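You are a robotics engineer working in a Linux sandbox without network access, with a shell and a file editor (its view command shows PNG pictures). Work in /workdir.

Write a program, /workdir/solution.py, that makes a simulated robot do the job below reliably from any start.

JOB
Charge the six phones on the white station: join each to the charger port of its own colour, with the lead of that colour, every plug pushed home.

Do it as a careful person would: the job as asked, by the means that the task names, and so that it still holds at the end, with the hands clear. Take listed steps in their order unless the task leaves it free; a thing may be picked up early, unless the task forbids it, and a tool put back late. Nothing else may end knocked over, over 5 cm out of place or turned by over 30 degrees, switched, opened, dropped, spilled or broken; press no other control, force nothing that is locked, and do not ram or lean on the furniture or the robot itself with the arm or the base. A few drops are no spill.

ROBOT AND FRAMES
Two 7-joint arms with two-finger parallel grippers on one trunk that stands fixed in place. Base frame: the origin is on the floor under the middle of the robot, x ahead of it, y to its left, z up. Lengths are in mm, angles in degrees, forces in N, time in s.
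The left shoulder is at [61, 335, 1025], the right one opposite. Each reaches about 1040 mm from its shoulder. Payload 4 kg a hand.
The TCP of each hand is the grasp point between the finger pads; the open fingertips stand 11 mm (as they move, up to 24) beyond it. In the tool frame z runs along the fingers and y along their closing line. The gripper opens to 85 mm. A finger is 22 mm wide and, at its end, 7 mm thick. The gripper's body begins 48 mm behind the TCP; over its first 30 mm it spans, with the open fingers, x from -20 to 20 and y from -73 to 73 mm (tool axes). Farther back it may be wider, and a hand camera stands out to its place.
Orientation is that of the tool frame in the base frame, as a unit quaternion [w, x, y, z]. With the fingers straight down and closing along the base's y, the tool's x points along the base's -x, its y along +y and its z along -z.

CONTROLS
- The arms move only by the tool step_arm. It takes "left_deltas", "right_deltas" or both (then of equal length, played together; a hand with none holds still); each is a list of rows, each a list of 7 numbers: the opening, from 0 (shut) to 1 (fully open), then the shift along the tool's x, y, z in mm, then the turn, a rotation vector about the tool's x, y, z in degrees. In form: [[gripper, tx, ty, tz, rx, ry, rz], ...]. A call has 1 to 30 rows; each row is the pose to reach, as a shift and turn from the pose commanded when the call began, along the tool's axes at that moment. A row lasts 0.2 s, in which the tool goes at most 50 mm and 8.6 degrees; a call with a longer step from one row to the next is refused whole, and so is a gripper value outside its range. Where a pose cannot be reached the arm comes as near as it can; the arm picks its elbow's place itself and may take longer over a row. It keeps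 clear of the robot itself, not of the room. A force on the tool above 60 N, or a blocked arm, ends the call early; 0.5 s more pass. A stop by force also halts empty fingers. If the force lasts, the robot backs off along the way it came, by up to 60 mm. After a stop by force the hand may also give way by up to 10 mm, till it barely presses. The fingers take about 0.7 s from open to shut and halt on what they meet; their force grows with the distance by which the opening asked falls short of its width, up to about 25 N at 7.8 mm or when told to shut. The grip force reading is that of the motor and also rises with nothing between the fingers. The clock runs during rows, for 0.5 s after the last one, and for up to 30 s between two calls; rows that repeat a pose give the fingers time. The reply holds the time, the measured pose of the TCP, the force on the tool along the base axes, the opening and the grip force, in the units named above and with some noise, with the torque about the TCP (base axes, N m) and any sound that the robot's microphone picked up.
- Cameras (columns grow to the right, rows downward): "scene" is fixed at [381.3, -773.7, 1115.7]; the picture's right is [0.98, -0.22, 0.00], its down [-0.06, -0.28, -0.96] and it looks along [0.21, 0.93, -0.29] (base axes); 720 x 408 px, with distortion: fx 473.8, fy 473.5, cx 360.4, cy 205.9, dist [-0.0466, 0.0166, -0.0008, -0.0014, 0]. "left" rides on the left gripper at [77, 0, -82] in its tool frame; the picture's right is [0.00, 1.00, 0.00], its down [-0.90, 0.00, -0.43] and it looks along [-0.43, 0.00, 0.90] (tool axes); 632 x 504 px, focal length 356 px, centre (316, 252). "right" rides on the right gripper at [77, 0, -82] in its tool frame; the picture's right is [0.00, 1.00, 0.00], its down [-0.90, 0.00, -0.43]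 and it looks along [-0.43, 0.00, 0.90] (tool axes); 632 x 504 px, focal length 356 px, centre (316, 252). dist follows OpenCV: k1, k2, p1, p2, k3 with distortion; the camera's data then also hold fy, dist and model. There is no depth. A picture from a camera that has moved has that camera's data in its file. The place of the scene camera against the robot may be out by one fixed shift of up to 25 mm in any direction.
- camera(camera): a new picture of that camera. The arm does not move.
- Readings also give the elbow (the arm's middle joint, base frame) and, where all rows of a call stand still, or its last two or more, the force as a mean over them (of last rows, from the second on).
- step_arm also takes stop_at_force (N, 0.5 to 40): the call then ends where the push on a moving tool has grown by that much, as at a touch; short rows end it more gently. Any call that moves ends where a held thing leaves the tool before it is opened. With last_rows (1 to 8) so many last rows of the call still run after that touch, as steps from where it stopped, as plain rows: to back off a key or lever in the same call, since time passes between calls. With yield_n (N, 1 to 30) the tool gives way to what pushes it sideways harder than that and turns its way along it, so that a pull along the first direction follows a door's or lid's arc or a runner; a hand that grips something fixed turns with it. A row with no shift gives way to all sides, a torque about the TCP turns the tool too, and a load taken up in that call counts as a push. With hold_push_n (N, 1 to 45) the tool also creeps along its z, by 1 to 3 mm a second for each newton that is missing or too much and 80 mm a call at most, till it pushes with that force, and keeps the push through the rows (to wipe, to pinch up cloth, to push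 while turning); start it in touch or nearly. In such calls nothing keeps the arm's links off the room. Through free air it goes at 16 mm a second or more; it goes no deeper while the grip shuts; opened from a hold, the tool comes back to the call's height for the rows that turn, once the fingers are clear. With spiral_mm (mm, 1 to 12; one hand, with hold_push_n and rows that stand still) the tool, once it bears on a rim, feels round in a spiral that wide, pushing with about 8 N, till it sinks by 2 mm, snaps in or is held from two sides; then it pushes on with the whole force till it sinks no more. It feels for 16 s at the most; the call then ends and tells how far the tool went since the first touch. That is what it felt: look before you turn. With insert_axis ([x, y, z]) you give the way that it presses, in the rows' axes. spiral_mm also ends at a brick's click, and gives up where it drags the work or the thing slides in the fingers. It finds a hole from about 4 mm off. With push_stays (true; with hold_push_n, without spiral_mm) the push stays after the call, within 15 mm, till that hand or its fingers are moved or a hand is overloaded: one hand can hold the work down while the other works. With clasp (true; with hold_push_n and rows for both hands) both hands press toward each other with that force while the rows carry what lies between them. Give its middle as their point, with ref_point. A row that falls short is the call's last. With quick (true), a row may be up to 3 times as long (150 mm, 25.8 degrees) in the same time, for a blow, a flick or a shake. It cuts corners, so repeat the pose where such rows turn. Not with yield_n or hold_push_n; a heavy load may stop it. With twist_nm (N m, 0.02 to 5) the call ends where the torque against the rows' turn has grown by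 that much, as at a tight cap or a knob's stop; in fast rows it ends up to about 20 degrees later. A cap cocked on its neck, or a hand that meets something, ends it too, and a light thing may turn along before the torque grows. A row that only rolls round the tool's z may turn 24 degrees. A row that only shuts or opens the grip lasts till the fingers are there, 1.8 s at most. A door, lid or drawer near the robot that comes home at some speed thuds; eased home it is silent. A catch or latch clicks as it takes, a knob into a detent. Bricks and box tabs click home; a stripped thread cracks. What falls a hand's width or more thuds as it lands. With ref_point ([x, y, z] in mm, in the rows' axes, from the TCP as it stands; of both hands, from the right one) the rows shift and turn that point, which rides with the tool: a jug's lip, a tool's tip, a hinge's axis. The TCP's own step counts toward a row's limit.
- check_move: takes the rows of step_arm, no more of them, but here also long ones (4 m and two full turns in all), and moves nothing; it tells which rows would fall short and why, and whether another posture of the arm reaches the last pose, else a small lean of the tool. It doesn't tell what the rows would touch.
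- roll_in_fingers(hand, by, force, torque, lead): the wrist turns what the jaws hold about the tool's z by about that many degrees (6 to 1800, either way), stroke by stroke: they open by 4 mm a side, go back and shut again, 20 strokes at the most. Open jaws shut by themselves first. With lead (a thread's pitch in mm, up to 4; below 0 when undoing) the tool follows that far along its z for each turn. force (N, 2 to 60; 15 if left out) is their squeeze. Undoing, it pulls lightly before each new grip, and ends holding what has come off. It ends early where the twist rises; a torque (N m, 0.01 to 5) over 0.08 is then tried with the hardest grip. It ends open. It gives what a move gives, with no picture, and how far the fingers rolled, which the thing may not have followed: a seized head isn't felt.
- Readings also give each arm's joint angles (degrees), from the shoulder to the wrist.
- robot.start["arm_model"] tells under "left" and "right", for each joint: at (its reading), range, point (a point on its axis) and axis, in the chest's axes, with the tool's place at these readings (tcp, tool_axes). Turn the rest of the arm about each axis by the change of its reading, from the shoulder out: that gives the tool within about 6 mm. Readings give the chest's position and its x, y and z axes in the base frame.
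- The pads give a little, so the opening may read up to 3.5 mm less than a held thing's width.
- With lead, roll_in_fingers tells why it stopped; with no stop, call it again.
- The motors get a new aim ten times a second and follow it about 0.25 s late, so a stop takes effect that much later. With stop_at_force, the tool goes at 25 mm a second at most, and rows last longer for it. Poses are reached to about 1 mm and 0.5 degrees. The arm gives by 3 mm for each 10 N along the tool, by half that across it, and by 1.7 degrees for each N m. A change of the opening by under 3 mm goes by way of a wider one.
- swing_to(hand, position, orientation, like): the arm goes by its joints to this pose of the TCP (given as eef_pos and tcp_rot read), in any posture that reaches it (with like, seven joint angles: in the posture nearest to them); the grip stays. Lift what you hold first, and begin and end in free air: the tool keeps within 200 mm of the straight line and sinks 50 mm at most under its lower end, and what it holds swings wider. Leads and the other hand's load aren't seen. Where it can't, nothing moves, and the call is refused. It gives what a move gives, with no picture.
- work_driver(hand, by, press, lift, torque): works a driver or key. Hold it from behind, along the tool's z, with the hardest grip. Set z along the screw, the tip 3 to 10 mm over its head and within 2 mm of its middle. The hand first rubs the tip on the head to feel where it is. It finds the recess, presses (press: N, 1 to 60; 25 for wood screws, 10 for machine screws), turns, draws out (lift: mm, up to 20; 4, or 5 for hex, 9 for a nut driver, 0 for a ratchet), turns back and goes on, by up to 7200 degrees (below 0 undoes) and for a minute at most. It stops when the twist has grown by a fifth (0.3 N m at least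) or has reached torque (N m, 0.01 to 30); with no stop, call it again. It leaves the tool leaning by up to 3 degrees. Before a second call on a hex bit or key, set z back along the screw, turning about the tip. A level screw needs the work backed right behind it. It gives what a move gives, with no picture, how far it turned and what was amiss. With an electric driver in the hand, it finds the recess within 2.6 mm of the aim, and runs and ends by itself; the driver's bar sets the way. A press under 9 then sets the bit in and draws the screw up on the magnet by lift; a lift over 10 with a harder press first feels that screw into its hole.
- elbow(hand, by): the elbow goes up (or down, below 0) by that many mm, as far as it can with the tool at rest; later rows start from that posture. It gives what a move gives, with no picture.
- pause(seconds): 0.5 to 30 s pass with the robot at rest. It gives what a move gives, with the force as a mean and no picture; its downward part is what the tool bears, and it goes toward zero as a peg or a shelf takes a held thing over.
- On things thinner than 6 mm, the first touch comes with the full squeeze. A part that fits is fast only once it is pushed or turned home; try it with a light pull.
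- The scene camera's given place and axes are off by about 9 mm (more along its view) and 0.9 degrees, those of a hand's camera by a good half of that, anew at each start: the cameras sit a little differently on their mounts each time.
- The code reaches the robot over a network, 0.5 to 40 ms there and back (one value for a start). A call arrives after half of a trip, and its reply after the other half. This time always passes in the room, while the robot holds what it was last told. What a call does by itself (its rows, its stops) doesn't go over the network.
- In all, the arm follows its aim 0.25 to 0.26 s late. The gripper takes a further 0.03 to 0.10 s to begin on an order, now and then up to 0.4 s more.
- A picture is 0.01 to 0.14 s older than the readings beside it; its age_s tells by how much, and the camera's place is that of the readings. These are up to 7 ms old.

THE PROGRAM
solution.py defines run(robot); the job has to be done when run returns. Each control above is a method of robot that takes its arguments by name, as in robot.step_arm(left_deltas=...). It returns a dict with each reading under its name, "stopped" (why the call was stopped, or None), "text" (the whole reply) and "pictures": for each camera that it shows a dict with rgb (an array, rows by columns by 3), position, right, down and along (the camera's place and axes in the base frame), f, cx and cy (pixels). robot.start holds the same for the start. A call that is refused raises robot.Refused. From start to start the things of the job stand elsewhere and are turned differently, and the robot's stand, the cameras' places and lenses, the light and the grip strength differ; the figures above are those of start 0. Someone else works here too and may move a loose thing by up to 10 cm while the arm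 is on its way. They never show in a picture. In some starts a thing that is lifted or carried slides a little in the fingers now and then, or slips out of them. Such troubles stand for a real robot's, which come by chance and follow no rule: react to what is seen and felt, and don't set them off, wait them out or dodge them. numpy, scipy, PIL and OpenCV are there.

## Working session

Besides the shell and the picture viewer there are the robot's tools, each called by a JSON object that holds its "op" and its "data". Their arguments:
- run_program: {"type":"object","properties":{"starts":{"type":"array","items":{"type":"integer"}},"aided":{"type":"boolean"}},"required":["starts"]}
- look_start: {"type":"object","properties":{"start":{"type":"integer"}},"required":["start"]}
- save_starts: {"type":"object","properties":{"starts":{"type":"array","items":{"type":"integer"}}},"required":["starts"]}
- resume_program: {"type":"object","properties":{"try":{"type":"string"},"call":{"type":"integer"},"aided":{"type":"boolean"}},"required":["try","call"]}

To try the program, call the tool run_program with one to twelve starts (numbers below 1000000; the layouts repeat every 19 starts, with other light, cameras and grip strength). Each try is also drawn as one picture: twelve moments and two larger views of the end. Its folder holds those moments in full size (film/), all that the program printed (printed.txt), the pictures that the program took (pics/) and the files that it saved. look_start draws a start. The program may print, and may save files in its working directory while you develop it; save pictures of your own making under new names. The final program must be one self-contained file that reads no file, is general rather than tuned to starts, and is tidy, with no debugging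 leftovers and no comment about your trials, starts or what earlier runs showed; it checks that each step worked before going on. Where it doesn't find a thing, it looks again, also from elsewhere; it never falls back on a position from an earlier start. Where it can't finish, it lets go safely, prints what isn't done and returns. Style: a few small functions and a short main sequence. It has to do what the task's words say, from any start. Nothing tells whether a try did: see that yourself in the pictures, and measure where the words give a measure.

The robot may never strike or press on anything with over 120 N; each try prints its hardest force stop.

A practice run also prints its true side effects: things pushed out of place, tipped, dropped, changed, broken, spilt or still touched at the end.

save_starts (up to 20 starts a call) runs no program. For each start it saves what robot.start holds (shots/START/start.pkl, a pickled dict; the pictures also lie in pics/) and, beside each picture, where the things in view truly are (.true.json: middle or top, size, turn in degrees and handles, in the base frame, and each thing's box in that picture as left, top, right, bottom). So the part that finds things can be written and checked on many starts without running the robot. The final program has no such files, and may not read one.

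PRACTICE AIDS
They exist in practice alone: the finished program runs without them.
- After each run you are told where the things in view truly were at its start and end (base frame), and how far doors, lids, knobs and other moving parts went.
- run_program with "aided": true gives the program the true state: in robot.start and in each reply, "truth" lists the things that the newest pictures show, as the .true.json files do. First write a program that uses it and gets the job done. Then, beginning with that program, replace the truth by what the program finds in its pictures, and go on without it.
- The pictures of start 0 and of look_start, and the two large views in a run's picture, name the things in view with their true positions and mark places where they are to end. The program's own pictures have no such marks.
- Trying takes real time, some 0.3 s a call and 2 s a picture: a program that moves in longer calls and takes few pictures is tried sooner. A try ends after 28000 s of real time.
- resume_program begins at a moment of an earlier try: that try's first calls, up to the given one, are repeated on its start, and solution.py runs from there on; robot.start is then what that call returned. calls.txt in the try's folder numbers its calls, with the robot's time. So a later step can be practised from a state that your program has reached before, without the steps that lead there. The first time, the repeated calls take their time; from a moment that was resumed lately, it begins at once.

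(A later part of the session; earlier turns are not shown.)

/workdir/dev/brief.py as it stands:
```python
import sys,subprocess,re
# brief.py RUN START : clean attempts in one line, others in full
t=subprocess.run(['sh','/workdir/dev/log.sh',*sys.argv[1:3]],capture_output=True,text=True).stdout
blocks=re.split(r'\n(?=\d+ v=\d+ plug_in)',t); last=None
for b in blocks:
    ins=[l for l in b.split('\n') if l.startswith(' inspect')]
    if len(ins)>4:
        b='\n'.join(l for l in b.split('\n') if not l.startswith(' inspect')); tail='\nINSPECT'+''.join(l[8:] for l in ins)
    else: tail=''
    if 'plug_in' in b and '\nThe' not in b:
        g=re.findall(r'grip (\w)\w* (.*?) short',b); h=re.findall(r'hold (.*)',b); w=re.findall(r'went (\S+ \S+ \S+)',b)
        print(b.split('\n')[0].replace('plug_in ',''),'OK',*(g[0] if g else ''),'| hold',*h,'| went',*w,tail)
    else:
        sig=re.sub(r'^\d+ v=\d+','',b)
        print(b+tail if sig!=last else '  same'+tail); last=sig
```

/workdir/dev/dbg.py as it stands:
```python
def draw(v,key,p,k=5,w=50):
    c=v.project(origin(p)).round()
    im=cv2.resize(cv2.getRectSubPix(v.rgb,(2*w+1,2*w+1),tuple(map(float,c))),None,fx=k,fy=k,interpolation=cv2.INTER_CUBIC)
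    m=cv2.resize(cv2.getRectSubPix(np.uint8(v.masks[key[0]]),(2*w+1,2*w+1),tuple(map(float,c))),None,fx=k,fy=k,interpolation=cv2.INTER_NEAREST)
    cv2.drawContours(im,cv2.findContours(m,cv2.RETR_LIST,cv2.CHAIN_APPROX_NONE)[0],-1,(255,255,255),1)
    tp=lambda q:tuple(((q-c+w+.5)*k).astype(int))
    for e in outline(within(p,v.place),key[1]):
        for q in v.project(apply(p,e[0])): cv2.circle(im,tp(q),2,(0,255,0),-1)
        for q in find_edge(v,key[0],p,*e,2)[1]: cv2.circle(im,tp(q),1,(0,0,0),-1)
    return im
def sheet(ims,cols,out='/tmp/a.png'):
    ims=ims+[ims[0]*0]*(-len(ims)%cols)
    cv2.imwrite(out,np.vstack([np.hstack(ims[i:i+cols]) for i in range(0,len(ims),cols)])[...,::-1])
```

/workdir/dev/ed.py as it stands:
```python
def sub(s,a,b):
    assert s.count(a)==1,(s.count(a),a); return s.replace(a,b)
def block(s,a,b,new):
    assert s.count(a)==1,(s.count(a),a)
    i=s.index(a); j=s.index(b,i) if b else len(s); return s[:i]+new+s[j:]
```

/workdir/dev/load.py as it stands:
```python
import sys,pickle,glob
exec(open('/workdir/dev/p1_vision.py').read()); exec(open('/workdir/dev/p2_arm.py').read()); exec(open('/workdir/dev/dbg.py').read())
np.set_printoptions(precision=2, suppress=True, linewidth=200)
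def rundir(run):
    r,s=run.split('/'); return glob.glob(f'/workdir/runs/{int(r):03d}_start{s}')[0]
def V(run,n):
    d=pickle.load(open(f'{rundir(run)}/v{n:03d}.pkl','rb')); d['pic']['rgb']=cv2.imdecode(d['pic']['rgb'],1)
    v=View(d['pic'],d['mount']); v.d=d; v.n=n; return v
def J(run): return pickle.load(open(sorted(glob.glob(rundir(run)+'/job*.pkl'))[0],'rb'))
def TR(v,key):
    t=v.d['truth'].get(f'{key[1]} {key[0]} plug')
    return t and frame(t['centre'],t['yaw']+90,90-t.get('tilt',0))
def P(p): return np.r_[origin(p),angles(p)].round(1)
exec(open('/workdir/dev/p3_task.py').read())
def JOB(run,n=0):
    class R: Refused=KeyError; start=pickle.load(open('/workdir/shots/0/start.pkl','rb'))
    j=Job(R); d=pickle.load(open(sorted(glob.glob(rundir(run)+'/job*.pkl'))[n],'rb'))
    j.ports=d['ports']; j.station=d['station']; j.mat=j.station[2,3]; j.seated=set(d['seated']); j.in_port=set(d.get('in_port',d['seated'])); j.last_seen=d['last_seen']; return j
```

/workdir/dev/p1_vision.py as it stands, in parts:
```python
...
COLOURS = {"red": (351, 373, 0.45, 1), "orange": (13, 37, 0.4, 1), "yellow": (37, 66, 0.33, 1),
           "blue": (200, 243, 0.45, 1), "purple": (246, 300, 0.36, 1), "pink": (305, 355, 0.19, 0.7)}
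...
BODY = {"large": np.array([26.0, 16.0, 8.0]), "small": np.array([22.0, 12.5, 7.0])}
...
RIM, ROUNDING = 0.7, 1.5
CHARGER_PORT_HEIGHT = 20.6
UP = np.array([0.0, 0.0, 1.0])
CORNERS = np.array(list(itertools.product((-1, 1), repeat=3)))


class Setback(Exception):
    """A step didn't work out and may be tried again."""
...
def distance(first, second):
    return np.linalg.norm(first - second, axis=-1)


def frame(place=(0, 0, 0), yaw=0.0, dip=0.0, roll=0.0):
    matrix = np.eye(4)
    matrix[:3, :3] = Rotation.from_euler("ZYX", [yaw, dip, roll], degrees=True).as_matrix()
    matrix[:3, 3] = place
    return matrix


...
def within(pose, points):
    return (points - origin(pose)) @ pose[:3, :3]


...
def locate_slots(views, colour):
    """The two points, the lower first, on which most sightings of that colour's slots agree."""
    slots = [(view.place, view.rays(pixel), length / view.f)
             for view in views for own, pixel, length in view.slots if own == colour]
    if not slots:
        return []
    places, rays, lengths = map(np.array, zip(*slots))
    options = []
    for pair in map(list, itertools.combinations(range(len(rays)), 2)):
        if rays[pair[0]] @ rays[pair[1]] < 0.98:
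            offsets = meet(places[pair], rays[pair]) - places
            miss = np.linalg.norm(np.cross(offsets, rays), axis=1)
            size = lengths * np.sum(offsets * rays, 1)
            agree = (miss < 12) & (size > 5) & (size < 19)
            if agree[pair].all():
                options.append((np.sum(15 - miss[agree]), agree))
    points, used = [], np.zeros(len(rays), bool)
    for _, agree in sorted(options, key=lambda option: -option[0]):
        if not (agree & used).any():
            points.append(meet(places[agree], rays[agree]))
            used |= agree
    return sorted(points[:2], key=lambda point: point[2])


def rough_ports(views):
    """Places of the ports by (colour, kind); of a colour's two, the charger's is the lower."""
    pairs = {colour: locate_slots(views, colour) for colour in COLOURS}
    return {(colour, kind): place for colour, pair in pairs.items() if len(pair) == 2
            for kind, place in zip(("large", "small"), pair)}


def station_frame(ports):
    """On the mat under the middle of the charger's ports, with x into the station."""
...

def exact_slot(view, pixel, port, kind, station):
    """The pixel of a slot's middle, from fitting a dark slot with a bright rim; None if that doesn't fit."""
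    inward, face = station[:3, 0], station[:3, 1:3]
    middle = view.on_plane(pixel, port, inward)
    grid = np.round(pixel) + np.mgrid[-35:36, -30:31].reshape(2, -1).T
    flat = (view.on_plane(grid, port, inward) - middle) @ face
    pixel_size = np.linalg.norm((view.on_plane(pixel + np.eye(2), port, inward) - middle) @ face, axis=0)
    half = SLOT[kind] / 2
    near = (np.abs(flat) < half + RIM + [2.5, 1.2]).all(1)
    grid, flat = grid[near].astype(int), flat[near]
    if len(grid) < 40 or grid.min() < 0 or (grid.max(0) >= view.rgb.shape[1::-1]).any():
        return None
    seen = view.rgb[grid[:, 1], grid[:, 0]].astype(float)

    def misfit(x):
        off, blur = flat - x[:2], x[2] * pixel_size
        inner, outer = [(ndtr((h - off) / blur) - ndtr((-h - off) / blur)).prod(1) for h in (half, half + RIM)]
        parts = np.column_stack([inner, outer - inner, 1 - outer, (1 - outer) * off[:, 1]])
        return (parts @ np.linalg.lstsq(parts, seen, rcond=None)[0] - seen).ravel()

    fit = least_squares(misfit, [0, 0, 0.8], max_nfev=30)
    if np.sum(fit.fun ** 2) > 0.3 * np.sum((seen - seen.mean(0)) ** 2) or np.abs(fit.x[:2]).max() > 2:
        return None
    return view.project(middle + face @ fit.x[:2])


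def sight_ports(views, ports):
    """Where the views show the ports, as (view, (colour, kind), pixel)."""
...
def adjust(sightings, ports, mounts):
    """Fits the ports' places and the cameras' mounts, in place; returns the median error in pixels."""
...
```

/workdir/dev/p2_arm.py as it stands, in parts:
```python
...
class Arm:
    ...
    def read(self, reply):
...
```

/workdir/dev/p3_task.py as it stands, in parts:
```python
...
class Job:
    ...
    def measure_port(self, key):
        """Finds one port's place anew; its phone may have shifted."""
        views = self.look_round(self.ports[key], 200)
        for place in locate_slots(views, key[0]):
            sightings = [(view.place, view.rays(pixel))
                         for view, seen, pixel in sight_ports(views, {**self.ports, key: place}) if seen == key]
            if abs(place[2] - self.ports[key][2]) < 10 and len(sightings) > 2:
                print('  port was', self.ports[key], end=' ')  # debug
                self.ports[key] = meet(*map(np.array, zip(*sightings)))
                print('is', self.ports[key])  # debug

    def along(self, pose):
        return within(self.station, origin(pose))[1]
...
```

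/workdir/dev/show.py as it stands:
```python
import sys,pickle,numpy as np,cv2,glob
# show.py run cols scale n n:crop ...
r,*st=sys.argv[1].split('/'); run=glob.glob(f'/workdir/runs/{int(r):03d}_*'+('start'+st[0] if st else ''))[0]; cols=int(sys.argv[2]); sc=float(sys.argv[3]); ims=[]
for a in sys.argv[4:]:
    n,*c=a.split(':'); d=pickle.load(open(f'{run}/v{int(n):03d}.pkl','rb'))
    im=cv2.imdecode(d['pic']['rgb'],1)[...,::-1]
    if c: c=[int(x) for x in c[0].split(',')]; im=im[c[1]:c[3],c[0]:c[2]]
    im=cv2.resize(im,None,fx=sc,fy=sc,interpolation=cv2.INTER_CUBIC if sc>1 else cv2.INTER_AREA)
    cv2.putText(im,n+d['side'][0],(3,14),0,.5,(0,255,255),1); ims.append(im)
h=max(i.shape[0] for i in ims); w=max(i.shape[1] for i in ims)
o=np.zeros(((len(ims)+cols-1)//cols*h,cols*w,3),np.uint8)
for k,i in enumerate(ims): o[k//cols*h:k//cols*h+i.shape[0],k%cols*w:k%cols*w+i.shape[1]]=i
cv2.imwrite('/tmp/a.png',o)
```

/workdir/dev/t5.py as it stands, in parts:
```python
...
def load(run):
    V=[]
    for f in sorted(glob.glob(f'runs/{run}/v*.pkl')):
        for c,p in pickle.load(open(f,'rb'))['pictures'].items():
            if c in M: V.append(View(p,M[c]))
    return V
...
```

View /tmp/a.png

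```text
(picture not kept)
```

```bash
cd /workdir; cat > /tmp/t.py <<'E'
exec(open('/workdir/dev/load.py').read())
run='16/129'
for N in (4,20,36):
    vs=[V(run,n) for n in range(1,N+1)]
    if N==4:
        for v in vs: v.mount[:]=np.eye(4); print(v.n,[(c,p.round()) for c,p,l in v.slots])
    else:
        m={v.d['side']:v.mount.copy() for v in vs}
        for v in vs: v.mount[:]=m[v.d['side']]
        print({k:P(x) for k,x in m.items()})
    for c in COLOURS: print(N,c,locate_slots(vs,c))
    print(P(station_frame(rough_ports(vs))))
E
python3 /tmp/t.py; python3 dev/show.py 16/129 2 1.2 1 2 3 4
```

```text
1 [('yellow', array([ 96., 194.])), ('orange', array([321., 305.])), ('blue', array([385., 305.])), ('pink', array([449., 306.])), ('red', array([514., 307.])), ('yellow', array([579., 307.])), ('blue', array([384., 316.])), ('orange', array([208., 344.])), ('blue', array([462., 347.])), ('yellow', array([547., 348.])), ('orange', array([ 43., 354.])), ('orange', array([ 43., 359.])), ('yellow', array([520., 401.])), ('orange', array([ 19., 435.])), ('yellow', array([ 16., 451.]))]
2 [('pink', array([571., 220.])), ('purple', array([ 96., 241.])), ('red', array([323., 243.])), ('purple', array([110., 304.])), ('orange', array([173., 305.])), ('blue', array([236., 306.])), ('pink', array([300., 307.])), ('yellow', array([428., 309.])), ('orange', array([568., 341.])), ('orange', array([ 57., 344.])), ('blue', array([309., 348.])), ('red', array([479., 351.])), ('orange', array([117., 396.])), ('red', array([465., 402.]))]
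3 [('orange', array([148., 114.])), ('pink', array([185., 177.])), ('orange', array([522., 204.])), ('red', array([ 61., 310.])), ('yellow', array([127., 310.])), ('orange', array([465., 312.])), ('yellow', array([ 84., 352.])), ('red', array([172., 352.]))]
4 [('orange', array([410., 110.])), ('pink', array([397., 172.])), ('orange', array([111., 172.])), ('red', array([149., 240.])), ('orange', array([601., 308.])), ('orange', array([ 16., 305.])), ('blue', array([ 82., 305.])), ('pink', array([148., 305.])), ('red', array([213., 305.])), ('pink', array([ 67., 348.])), ('blue', array([154., 348.])), ('red', array([328., 348.])), ('blue', array([200., 404.])), ('orange', array([603., 459.]))]
4 red [array([700.15, -27.38, 789.41]), array([726.04,  91.77, 823.94])]
4 orange [array([732.01, 411.86, 770.65]), array([ 698.02, -231.34,  788.36])]
4 yellow [array([701.07,  40.35, 789.73]), array([724.25,   1.51, 825.44])]
4 blue [array([ 701.84, -164.52,  790.06]), array([724.82, -86.18, 823.26])]
4 purple []
4 pink [array([540.46, 142.2 , 782.66]), array([701.1 , -95.81, 787.87])]
[675.1  80.5 763.9  -0.1   0.    0. ]
{'right': array([ 2.9, -2.5, -2.2, -0.7, -0.6, -0.4]), 'left': array([-3.3, -0.6,  6.5, -0.1, -0.2, -0.1])}
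20 red [array([699.27, -28.36, 788.36]), array([722.51,  89.6 , 823.95])]
20 orange [array([738.51, 408.26, 765.  ]), array([ 698.95, -232.42,  788.51])]
20 yellow [array([699.43,  39.75, 788.39]), array([722.43,   1.6 , 823.9 ])]
20 blue [array([ 699.66, -164.64,  789.32]), array([722.09, -86.4 , 823.92])]
20 purple [array([ 698.27, -299.9 ,  788.61]), array([ 766.  , -265.47,  807.56])]
20 pink [array([699.33, -96.48, 788.24]), array([ 722.34, -174.71,  823.73])]
[705.7 -23.6 764.1  -3.4   0.    0. ]
{'right': array([ 2.9, -2.8, -1.8, -0.8, -0.7, -0.4]), 'left': array([-3.7, -0.9,  6.3, -0.2, -0.1, -0.2])}
36 red [array([699.4 , -28.46, 788.18]), array([722.57,  89.51, 823.68])]
36 orange [array([738.23, 408.59, 764.72]), array([ 699.15, -232.43,  788.46])]
36 yellow [array([699.48,  39.55, 788.17]), array([722.45,   1.52, 823.7 ])]
36 blue [array([ 698.59, -164.08,  789.51]), array([722.22, -86.35, 823.83])]
36 purple [array([ 699.08, -300.47,  788.35]), array([ 722.1 , -262.37,  823.91])]
36 pink [array([699.57, -96.36, 788.56]), array([ 722.17, -174.35,  823.89])]
[705.7 -23.5 764.   -3.3   0.    0. ]
```

View /tmp/a.png

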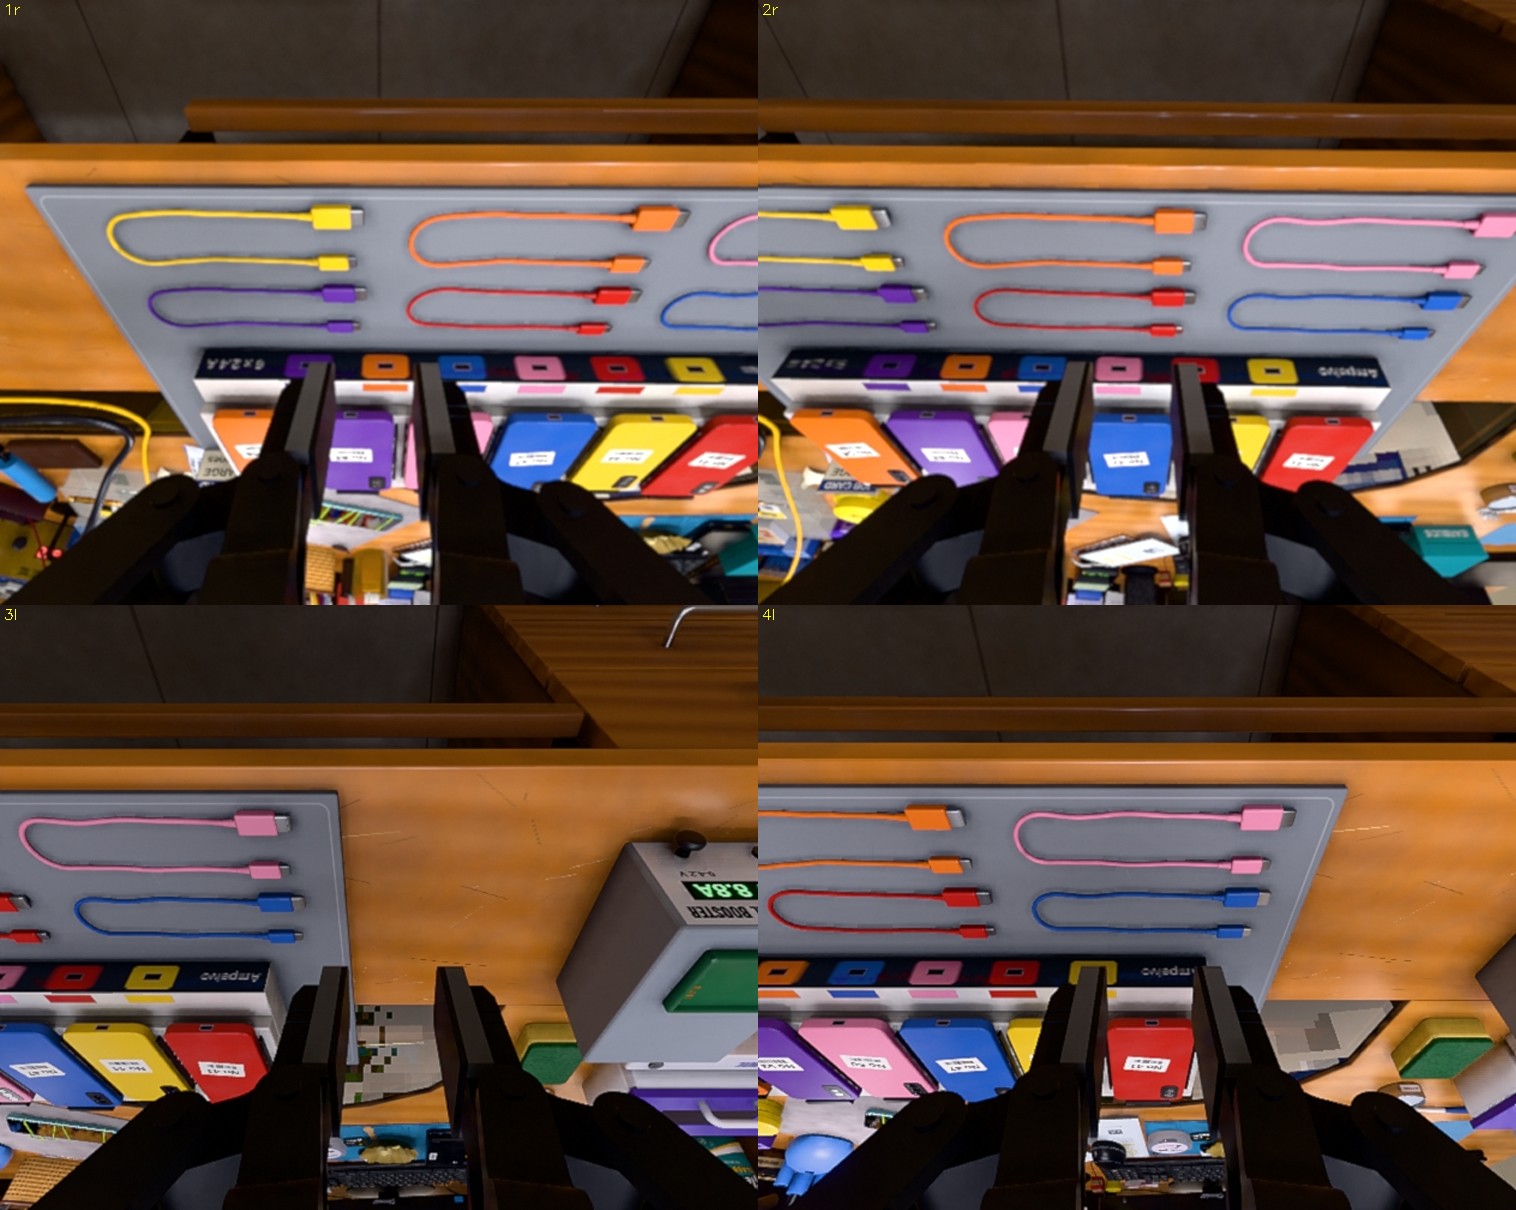

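```bash
cd /workdir; cp dev/p1_vision.py dev/p1_v16.py; cp dev/p2_arm.py dev/p2_v16.py; cp dev/p3_task.py dev/p3_v16.py
cat > /tmp/e.py <<'E'
exec(open('/workdir/dev/ed.py').read())
f='/workdir/dev/p1_vision.py'; s=open(f).read()
s=sub(s,'''"""The two points, the lower first, on which most sightings of that colour's slots agree."""''','''"""The points on which sightings of that colour's slots agree, the best supported first."""''')
s=sub(s,"    return sorted(points[:2], key=lambda point: point[2])","    return points[:5]")
s=sub(s,"CHARGER_PORT_HEIGHT = 20.6\n","CHARGER_PORT_HEIGHT = 20.6\n# About how far behind and above the charger's row of ports each kind of port lies.\nROW_OFFSET = {\"large\": (0, 0, 0), \"small\": (23, 0, 35)}\n")
s=block(s,"def rough_ports(views):","def exact_slot(",'''def row_frame(places):
    """Amid a level row of places, with y along it and x away from the robot."""
    middle = np.mean(places, 0)
    normal = np.linalg.svd((places - middle)[:, :2])[2][1]
    return frame(middle, (np.degrees(np.arctan2(normal[1], normal[0])) + 90) % 180 - 90)


def rough_ports(views):
    """Places of the ports by (colour, kind): the most slots that line up in the station's two rows."""
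    slots = [(colour, place) for colour in COLOURS for place in reversed(locate_slots(views, colour))]
    rows = [row_frame([first, second]) for (_, first), (_, second) in itertools.combinations(slots, 2)
            if abs(first[2] - second[2]) < 12 and 100 < distance(first, second) < 400]
    return max(({(colour, kind): place for (colour, place), kind in itertools.product(slots, BODY)
                 if (np.abs(within(row, place) - ROW_OFFSET[kind]) < [20, 360, 12]).all()} for row in rows),
               key=len, default={})


def station_frame(ports):
    """On the mat under the middle of the charger's ports, with x into the station."""
    row = [place for (_, kind), place in ports.items() if kind == "large"]
    if len(row) < 2:
        raise Setback("the charger isn't in sight")
    return row_frame(row) @ frame(-CHARGER_PORT_HEIGHT * UP)


''')
open(f,'w').write(s)
f='/workdir/dev/p3_task.py'; s=open(f).read()
s=sub(s,"""                print('is', self.ports[key])  # debug
""","""                print('is', self.ports[key])  # debug
                return
""")
open(f,'w').write(s)
E
python3 /tmp/e.py
cat > dev/t10.py <<'E'
exec(open('/workdir/dev/load.py').read())
import multiprocessing as mp,time
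def one(run):
    t=time.time()
    vs=[V(run,n) for n in range(1,17)]; m={'left':np.eye(4),'right':np.eye(4)}
    for v in vs: v.mount=m[v.d['side']]
    p0=rough_ports(vs[:4]); ns=[]
    for _ in range(2):
        ports=rough_ports(vs); ns.append(len(ports)); sg=sight_ports(vs,ports); e=adjust(sg,ports,list(m.values()))
    st=station_frame(ports); c=collections.Counter(k for _,k,_ in sg)
    w=np.array([within(st,ports[k]) for k in ports if k[1]=='small'])
    return f"{run} first {len(p0)} worst {max(distance(p0[k],ports[k]) for k in p0 if k in ports):.0f} {(P(station_frame(p0))-P(st))[:4]} {ns} min {min(c.values())} e {e:.2f} small x {w[:,0].min():.1f} {w[:,0].max():.1f} z {w[:,2].min():.1f} {w[:,2].max():.1f} t {time.time()-t:.0f}"
runs=sys.argv[1:] or [f'{int(d[-12:].split("_")[0][-3:]) if 0 else int(d.split("/")[-1][:3])}/{d.split("start")[-1]}' for d in sorted(glob.glob('/workdir/runs/01[36]_start*'))]
with mp.Pool(2) as p:
    for r in p.imap(one,runs): print(r,flush=True)
E
OMP_NUM_THREADS=1 python3 dev/t10.py
```

```text
13/1 first 11 worst 24 [-1.4  1.5  6.1  1.1] [12, 12] min 6 e 0.12 small x 22.9 23.0 z 55.9 56.3 t 3
13/10 first 11 worst 15 [  7.4  -4.  -11.5   0.1] [12, 12] min 5 e 0.14 small x 23.0 23.1 z 56.1 56.3 t 3
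13/12 first 12 worst 24 [ 4.9 -1.3 -2.6 -0.4] [12, 12] min 6 e 0.13 small x 22.9 23.1 z 55.8 56.3 t 4
13/13 first 11 worst 10 [-4.4  3.5  5.9  0.4] [12, 12] min 7 e 0.12 small x 22.7 23.0 z 56.0 56.3 t 4
13/14 first 9 worst 10 [-6.  -1.7 -0.2  0.3] [12, 12] min 2 e 0.14 small x 22.5 23.2 z 56.0 56.6 t 3
13/2 first 10 worst 5 [ 3.5 -2.3 -2.2 -0.4] [12, 12] min 5 e 0.13 small x 22.7 23.1 z 56.1 56.4 t 3
13/3 first 7 worst 21 [-10.4  67.5   6.5  -3.7] [12, 12] min 3 e 0.14 small x 23.0 23.1 z 55.9 56.2 t 3
13/4 first 12 worst 11 [ 5.5 -3.9 -0.5  0.2] [12, 12] min 8 e 0.09 small x 22.8 22.9 z 55.9 56.5 t 3
13/5 first 8 worst 17 [ -9.9 -29.7   2.5   1.2] [12, 12] min 3 e 0.10 small x 22.8 23.8 z 55.5 56.2 t 3
13/6 first 10 worst 19 [-11.4  31.4  12.9  -0.7] [12, 12] min 2 e 0.08 small x 22.9 23.1 z 55.6 56.4 t 3
13/7 first 12 worst 4 [ 0.3 -2.4 -1.6  0.5] [12, 12] min 8 e 0.11 small x 22.8 23.0 z 55.8 56.3 t 4
13/9 first 11 worst 29 [-8.8 -3.5 12.6  0.2] [12, 12] min 5 e 0.11 small x 22.9 23.3 z 55.9 56.3 t 3
16/115 first 11 worst 27 [-7.   0.6  3.6 -2.7] [12, 12] min 6 e 0.11 small x 22.8 23.3 z 55.9 56.4 t 4
16/119 first 11 worst 36 [-7.7 -3.6 10.5 -0.6] [12, 12] min 7 e 0.14 small x 22.9 23.1 z 56.2 56.6 t 4
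16/120 first 11 worst 7 [-4.8  1.7  3.4  0.3] [12, 12] min 7 e 0.12 small x 22.7 22.9 z 55.9 56.8 t 4
16/121 first 12 worst 11 [-4.6  6.3 -2.   0.9] [12, 12] min 7 e 0.14 small x 23.0 23.0 z 55.8 56.3 t 3
16/122 first 12 worst 12 [ 6.9  0.2 -7.8  0.4] [12, 12] min 7 e 0.10 small x 22.9 23.1 z 56.0 56.3 t 3
16/123 first 10 worst 16 [  7.3 -33.9 -10.   -1. ] [12, 12] min 4 e 0.13 small x 22.4 23.3 z 55.7 56.6 t 4
16/125 first 11 worst 12 [ 4.6 38.3 -8.8  0.4] [12, 12] min 6 e 0.11 small x 23.0 23.1 z 56.2 56.3 t 3
16/127 first 10 worst 9 [ 5.1 -4.1 -1.5 -0.5] [12, 12] min 5 e 0.12 small x 22.9 23.1 z 56.2 56.3 t 3
16/128 first 12 worst 7 [ 5.  -0.2  3.2  0.2] [12, 12] min 7 e 0.12 small x 22.9 23.1 z 55.8 56.3 t 4
16/129 first 9 worst 4 [ 1.3 34.7  0.8 -0.3] [11, 10] min 2 e 0.10 small x 22.8 23.2 z 56.1 56.2 t 3
16/131 first 10 worst 5 [0.7 0.4 3.8 0.1] [12, 12] min 6 e 0.12 small x 22.6 23.1 z 56.0 56.4 t 3
16/132 first 11 worst 6 [-4.3  1.8  0.6  0.7] [12, 12] min 7 e 0.10 small x 22.8 23.0 z 55.9 56.2 t 3
```

```bash
cd /workdir; for s in 121 125 122 131; do echo == $s; python3 dev/brief.py 16 $s; done; cat dev/log.sh
```

```text
== 121
4 v=0 survey
survey 16 11 12 12 8 8 9 11 7 8 11 10 8 0.14 593.13 -97.51 767.48
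60 v=18 redS OK r 20.5 0 True -6 -0. -7. 1. | hold -1.3 2 -0.5 | went 6.9 0.6 1.3 
83 v=22 redL OK r 24 0 True -6 0. -7. -1. | hold -2.1 0 -0.7 | went 8.1 0.2 1.3 
106 v=26 plug_in yellowS
 route 16
 m 27 28 29 yellowS 0.91 488.4 -239.5 772. 90.7 0. -2.7 489 -241 771 91 0
 route 16
 grip right 20.5 0 True -5 -0. -7. 3. short -1.2 -0.5 1.3 12.4
 # 122 213.6 row 8 right: the held thing left the tool
TheS yellow plug: the hand was stopped on its way.
124 v=29 yellowS OK r 20.5 0 True -6 -0. -7. 1. | hold -2 0 -1.3 | went 6.8 0.7 1.2 
149 v=33 plug_in yellowL
 route 2
 m 34 35 36 yellowL 0.92 548.4 -171.6 772.8 -89.8 0.4 2.1 549 -172 772 -90 0
 route 2
 grip right 24 0 True -5 0. -7. -2. short 0.7 -0.4 0.3 16.1
 hold -1.3 -1 -1.9
 # 170 317.8 went 3.4 -0.8 0.0
 pushed False 2.8
TheL yellow plug: it didnt snap home.
174 v=37 yellowL OK r 24 0 True -7 -0. -7. 0. | hold | went 4.8 1.2 0.7 
185 v=38 purpleL OK r 24 0 True -5 -0. -7. 0. | hold -1.1 1 -0.0 | went 7.9 0 1.1 
208 v=42 purpleS OK r 20.5 0 True -6 -0. -7. 1. | hold -1 -1 0.4 | went 6.6 0.5 1.2 
231 v=46 orangeL OK r 24 0 True -5 0. -7. -1. | hold -1.9 -1 -1.4 | went 7.3 -0.2 0.6 
254 v=50 orangeS OK r 20.5 0 True -6 -0. -7. 2. | hold -1.3 2 -0.8 | went 7.3 -0.6 1.3 
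277 v=54 pinkL OK l 24 0 True -6 -0. -7. 1. | hold -1.1 2 -1.7 | went 8.5 -0.1 1.6 
303 v=58 blueS OK l 20.5 0 True -4 0. -7. -3. | hold -1.6 -4 -0.7 | went 8.2 -1.2 2.2 
328 v=62 blueL OK l 24 0 True -6 -0. -7. 0. | hold -0.1 0 0.8 | went 7.9 -0.4 1.4 
351 v=66 pinkS OK l 20.5 0 True -6 -0. -7. 1. | hold -0.5 -1 -0.3 | went 7.1 -0.4 1.4 
INSPECT orangeS -1.5 purpleL -1.2 purpleS -1.3 orangeL -0.8 pinkS -1.4 blueL -1.7 pinkL -0.6 blueS -2.2 redL -1.1 yellowS -1.8 yellowL -1.2 redS -2.2
== 125
4 v=0 survey
survey 16 11 16 11 9 9 7 14 6 8 7 7 6 0.11 699.84 -129.75 767.79
61 v=18 redS OK r 20.5 0 True -2 1. -25. -2. | hold -0.3 -3 -0.2 | went 7.5 -1 -0.4 
85 v=22 redL OK r 24 0 True -5 -0. -7. 1. | hold 0.3 1 1.1 | went 8.1 0.7 1.4 
108 v=26 yellowS OK r 20.5 0 True -4 0. -15. -1. | hold -0.4 -2 0.1 | went 7.1 0.5 0.5 
133 v=30 yellowL OK r 24 0 True -6 -0. -7. 1. | hold 0 1 0.2 | went 8.8 0.2 2.1 
156 v=34 purpleL OK r 24 0 True -6 0. -7. -0. | hold -0.1 -0 1.1 | went 7.7 0.3 1.2 
179 v=38 purpleS OK r 20.5 0 True -6 0. -7. -0. | hold -0.3 -2 1.3 | went 5.9 -1.4 0.7 
202 v=42 orangeL OK r 24 0 True 6 -0. -7. 2. | hold 0.1 1 -0.1 | went 8.1 0.2 1.7 
225 v=46 orangeS OK r 20.5 0 True -4 1. -7. -5. | hold -0.3 -5 -0.0 | went 6.8 -1.9 1.1 
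248 v=50 pinkL OK l 24 0 True -4 -0. -15. 2. | hold -1.1 1 -1.6 | went 
274 v=54 plug_in blueS
 m 55 56 blueS 0.78 621.6 156.4 778.9 90.9 -0.4 3.7 665 154 771 90 0
 m 55 56 blueL 0.87 625.2 158. 772.6 88.5 3.5 -4.3 625 157 772 90 0
 route 16
 m 55 57 58 blueS 0.82 664.9 156. 772.4 89.5 1.6 -1.5 665 154 771 90 0
 route 16
 grip left 20.5 0 True -2 -1. -25. 2. short -0.3 -0.7 1.8 12.2
 # 293 572.8 row 8 left: the held thing left the tool
TheS blue plug: the hand was stopped on its way.
295 v=58 blueS OK l 17.5 0 True 4 -3. -25. 6. | hold -1.3 4 0.3 | went 8.7 -0.3 0.9 
323 v=63 blueL OK l 24 0 True -3 -0. -25. 1. | hold -1.7 2 -0.1 | went 8.8 -0.3 2.1 
346 v=67 pinkS OK r 20.5 0 True 3 -2. -7. 18. | hold -0.7 1 0.0 | went 5 -2 -0.7 
INSPECT orangeS -1.2 purpleL -1.5 purpleS -1.0 orangeL -1.1 pinkS 0.2 blueL -2.0 pinkL -1.4 blueS -2.1 redL -1.7 yellowS -2.6 yellowL -1.0 redS -2.0
== 122
4 v=0 survey
survey 16 10 9 9 9 11 13 13 10 12 10 10 7 0.1 599.48 69.79 767.62
61 v=18 redS OK l 20.5 0 True -4 1. -7. -4. | hold -1.2 -5 0.7 | went 7.3 -0.4 1.4 
84 v=22 redL OK l 24 0 True -5 -0. -7. 2. | hold -0.7 2 0.0 | went 8.3 -0.3 1.5 
107 v=26 yellowS OK r 20.5 0 True -4 -0. -15. 2. | hold -1.9 2 -1.1 | went 
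133 v=30 yellowL OK l 24 0 True -5 -0. -7. 1. | hold -0.4 0 -0.8 | went 8.2 0 1.5 
157 v=34 purpleL OK l 24 0 True -5 -0. -7. 1. | hold 0.2 1 1.6 | went 7.8 0.6 1.2 
180 v=38 purpleS OK l 20.5 0 True -3 1. -7. -5. | hold -0.8 -6 1.1 | went 6.8 -1.1 1.1 
203 v=42 orangeL OK l 24 0 True 8 -0. -7. 3. | hold 0.9 3 0.9 | went 8.7 2 2.1 
226 v=46 orangeS OK l 20.5 0 True -5 0. -7. -3. | hold -1.1 -2 -0.5 | went 7 -0.8 1.3 
249 v=50 pinkL OK l 24 0 True -6 -0. -7. 1. | hold -0.2 2 -1.0 | went 7.1 -0.2 1.1 
274 v=54 blueS OK l 20.5 0 True -4 1. -7. -6. | hold -1.8 -5 0.1 | went 6.8 0 1.2 
311 v=58 blueL OK r 24 0 True 0 -2. -35. 3. | hold 0.3 2 0.6 | went 7.4 0.8 1.2 
353 v=62 pinkS OK r 20.5 0 True 1 -2. -15. 8. | hold -1.5 7 -0.6 | went 7.2 0.2 1.5 
INSPECT orangeS -1.7 purpleL -1.2 purpleS -1.3 orangeL -1.2 pinkS -1.3 blueL -1.7 pinkL -0.6 blueS -1.5 redL -0.5 yellowS -1.9 yellowL -0.7 redS -1.4
== 131
4 v=0 survey
survey 16 8 11 11 16 12 9 14 11 6 6 10 6 0.12 649.37 -79.72 767.51
60 v=18 redS OK l 20.5 0 True -5 0. -7. -2. | hold -2 -1 -2.1 | went 6.8 0.1 1.3 
84 v=22 redL OK l 24 0 True -6 -0. -7. 2. | hold -1.5 2 -0.5 | went 7.6 -0.7 1.1 
107 v=26 yellowS OK r 20.5 0 True -4 0. -7. -4. | hold -2 -3 -1.8 | went 
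133 v=30 yellowL OK r 24 0 True -6 0. -7. -2. | hold -0.6 -2 0.0 | went 8.1 -0.1 1.4 
156 v=34 purpleL OK r 24 0 True -6 -0. -7. 0. | hold -1.7 -1 -0.9 | went 8 0.1 1.1 
179 v=38 purpleS OK r 20.5 0 True -6 -0. -7. 1. | hold -1.4 1 0.2 | went 6.6 0.8 1.1 
202 v=42 orangeL OK r 21 0 True 5 -0. -7. 0. | hold -1.2 -1 -1.1 | went 8.2 0.3 1.2 
225 v=46 orangeS OK r 20.5 0 True -5 0. -7. -2. | hold -2.7 -2 -2.5 | went 6.9 0.1 1.2 
248 v=50 pinkL OK l 24 0 True -5 -0. -7. 2. | hold -1.7 3 -2.2 | went 8.2 -0.3 1.5 
274 v=54 blueS OK l 20.5 0 True -4 0. -7. -4. | hold -1.3 -4 0.0 | went 8.1 -0.3 1.9 
321 v=58 blueL OK l 14.6 -27 False 8 0. 0. -87. | hold -1.1 4 -0.2 | went 8.8 0.7 2.8 
354 v=62 pinkS OK l 20.5 0 True -4 0. -15. -1. | hold -0.7 -2 -0.2 | went 6.8 -1.1 1.7 
INSPECT orangeS -1.9 purpleL -1.3 purpleS -1.4 orangeL -0.8 pinkS -1.8 blueL -1.4 pinkL -0.6 blueS -1.3 redL -0.4 yellowS -1.3 yellowL -0.2 redS -1.8
#!/bin/sh
# log.sh RUN START
sed -e "s/'stopped in row 3 ([a-z]* hand): it sank and bears again, or is held from two sides'/SANK/; s/'the [a-z]* tool went since the first touch: /went /; s/the force on the tool changed by as much as was asked.*got/FORCE/; s/ step_arm//; s/np.float64//; s/[][(),']//g; s/  */ /g; s/\.0 / /g; s/ large/L/; s/ small/S/; s/stopped in row/row/; s/ hand:/:/; s/measure/m/; s/ t=[0-9.]*//" /workdir/runs/$(printf %03d $1)_start$2/log.txt | grep -v "recover\|pushed True" | cut -c1-150
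```

```bash
cd /workdir; grep -n "inspect\|pushed False" runs/016_start121/log.txt | head -3; grep -E "^(169|170|171|172) " runs/016_start121/all.log | cut -c1-420; echo; sed -n '/plug_in (.pink., .small/,$p' runs/016_start125/log.txt | head -12 | cut -c1-260; grep -E "^(36[3-9]|37[0-2]) " runs/016_start125/all.log | cut -c1-110; grep -c "pop" runs/016_start*/all.log | tr '\n' ' '; grep -h -o "heard[^]]*" runs/016_start*/all.log | sed 's/[0-9.]*//g' | cut -c1-60 | sort | uniq -c; python3 dev/show.py 16/125 4 3.2 72:256,205,376,305 74:256,205,376,305 76:256,205,376,305 79:256,205,376,305 73:256,205,376,305 77:256,205,376,305 81:256,205,376,305 83:256,205,376,305
```

```text
42:  pushed False 2.8
46:  inspect ('yellow', 'large') 3.7
117:  inspect ('orange', 'small') -1.5
169 300.2 step_arm r [563.1, 72.4, 809.0] 16.1 [-1.0, 0.1, -0.6] [26.6, 61.0, -36.7, 61.1, -138.0, -66.9, -62.9] []
170 317.8 step_arm r [573.7, 73.1, 808.9] 16.1 [-8.2, 7.1, -4.6] [26.4, 63.0, -37.7, 56.6, -138.3, -70.0, -59.8] ['the right tool went since the first touch: [3.4, -0.8, 0.0]']
171 319.5 step_arm r [573.6, 73.1, 808.8] 22.9 [0.4, -0.3, 0.1] [26.4, 63.0, -37.7, 56.6, -138.3, -70.0, -59.8] []
172 321.7 step_arm r [577.9, 69.4, 896.1] 22.9 [0.1, 0.3, -0.2] [26.8, 57.4, -39.3, 51.5, -139.9, -79.0, -57.2] []

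[346 t=681.3 v=67] plug_in ('pink', 'small')
  route 2
  measure [68, 69, 70] ('pink', 'small') 0.9 [562.2 153.4 773.3 102.2  -0.2 -18.3] ([562.0, 151.0, 773.0], 102.0, 0)
  route 2
  grip right (np.float64(20.5), 0, True) 3 [-2. -7. 18.] short [1.4 0.7 1.8] 13.6
  hold -0.7 1.0 0.0
   # 368 737.7 step_arm ['the right tool went since the first touch: [5.0, -2.0, -0.7]', 'heard: snap', 'stopped in row 3 (right hand): it sank and bears again, or is held from two sides']
  pushed True -1.0
  inspect ('orange', 'small') -1.2
  inspect ('purple', 'large') -1.5
  inspect ('purple', 'small') -1.0
  inspect ('orange', 'large') -1.1
363 715.3 step_arm r [669.1, -181.0, 863.3] 13.6 [-0.2, -0.1, -0.7] [-19.8, 59.2, -56.1, 72.3, -144.6, -57.1, 
364 716.8 step_arm r [669.1, -180.8, 847.0] 13.6 [0.2, -0.4, -0.2] [-19.7, 60.2, -55.3, 73.4, -143.8, -55.0, -
365 716.8 camera r None None None None []
366 718.6 step_arm r [689.3, -181.4, 845.1] 13.6 [0.4, 0.0, 0.2] [-18.1, 62.0, -55.0, 68.5, -143.6, -57.1, -30
367 719.8 step_arm r [698.0, -179.6, 846.5] 13.6 [-0.6, -0.4, 0.0] [-17.3, 63.0, -55.2, 65.6, -143.9, -58.9, -
368 737.7 step_arm r [710.3, -181.7, 844.9] 12.9 [0.0, 0.3, -0.4] [-15.8, 65.8, -56.2, 58.6, -144.2, -64.5, -2
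369 739.0 step_arm r [710.3, -181.7, 845.0] 19.7 [0.6, 0.1, 0.6] [-15.8, 65.8, -56.2, 58.6, -144.2, -64.5, -25
370 740.6 step_arm r [708.4, -192.6, 894.0] 19.7 [-1.3, 0.5, 0.1] [-16.6, 62.6, -57.9, 56.1, -145.8, -70.0, -2
371 740.6 check_move r None None None None []
372 742.9 step_arm r [710.6, -348.6, 893.8] 19.7 [0.3, 0.5, 0.4] [-20.0, 58.8, -50.2, 55.5, -136.8, -76.4, -20
runs/016_start115/all.log:0 runs/016_start119/all.log:0 runs/016_start120/all.log:0 runs/016_start121/all.log:0 runs/016_start122/all.log:0 runs/016_start123/all.log:0 runs/016_start125/all.log:0 runs/016_start127/all.log:0 runs/016_start128/all.log:0 runs/016_start129/all.log:0 runs/016_start131/all.log:0 runs/016_start132/all.log:0      64 heard: snap', 'stopped in row  (left hand): it sank and bear
     68 heard: snap', 'stopped in row  (right hand): it sank and bea
```

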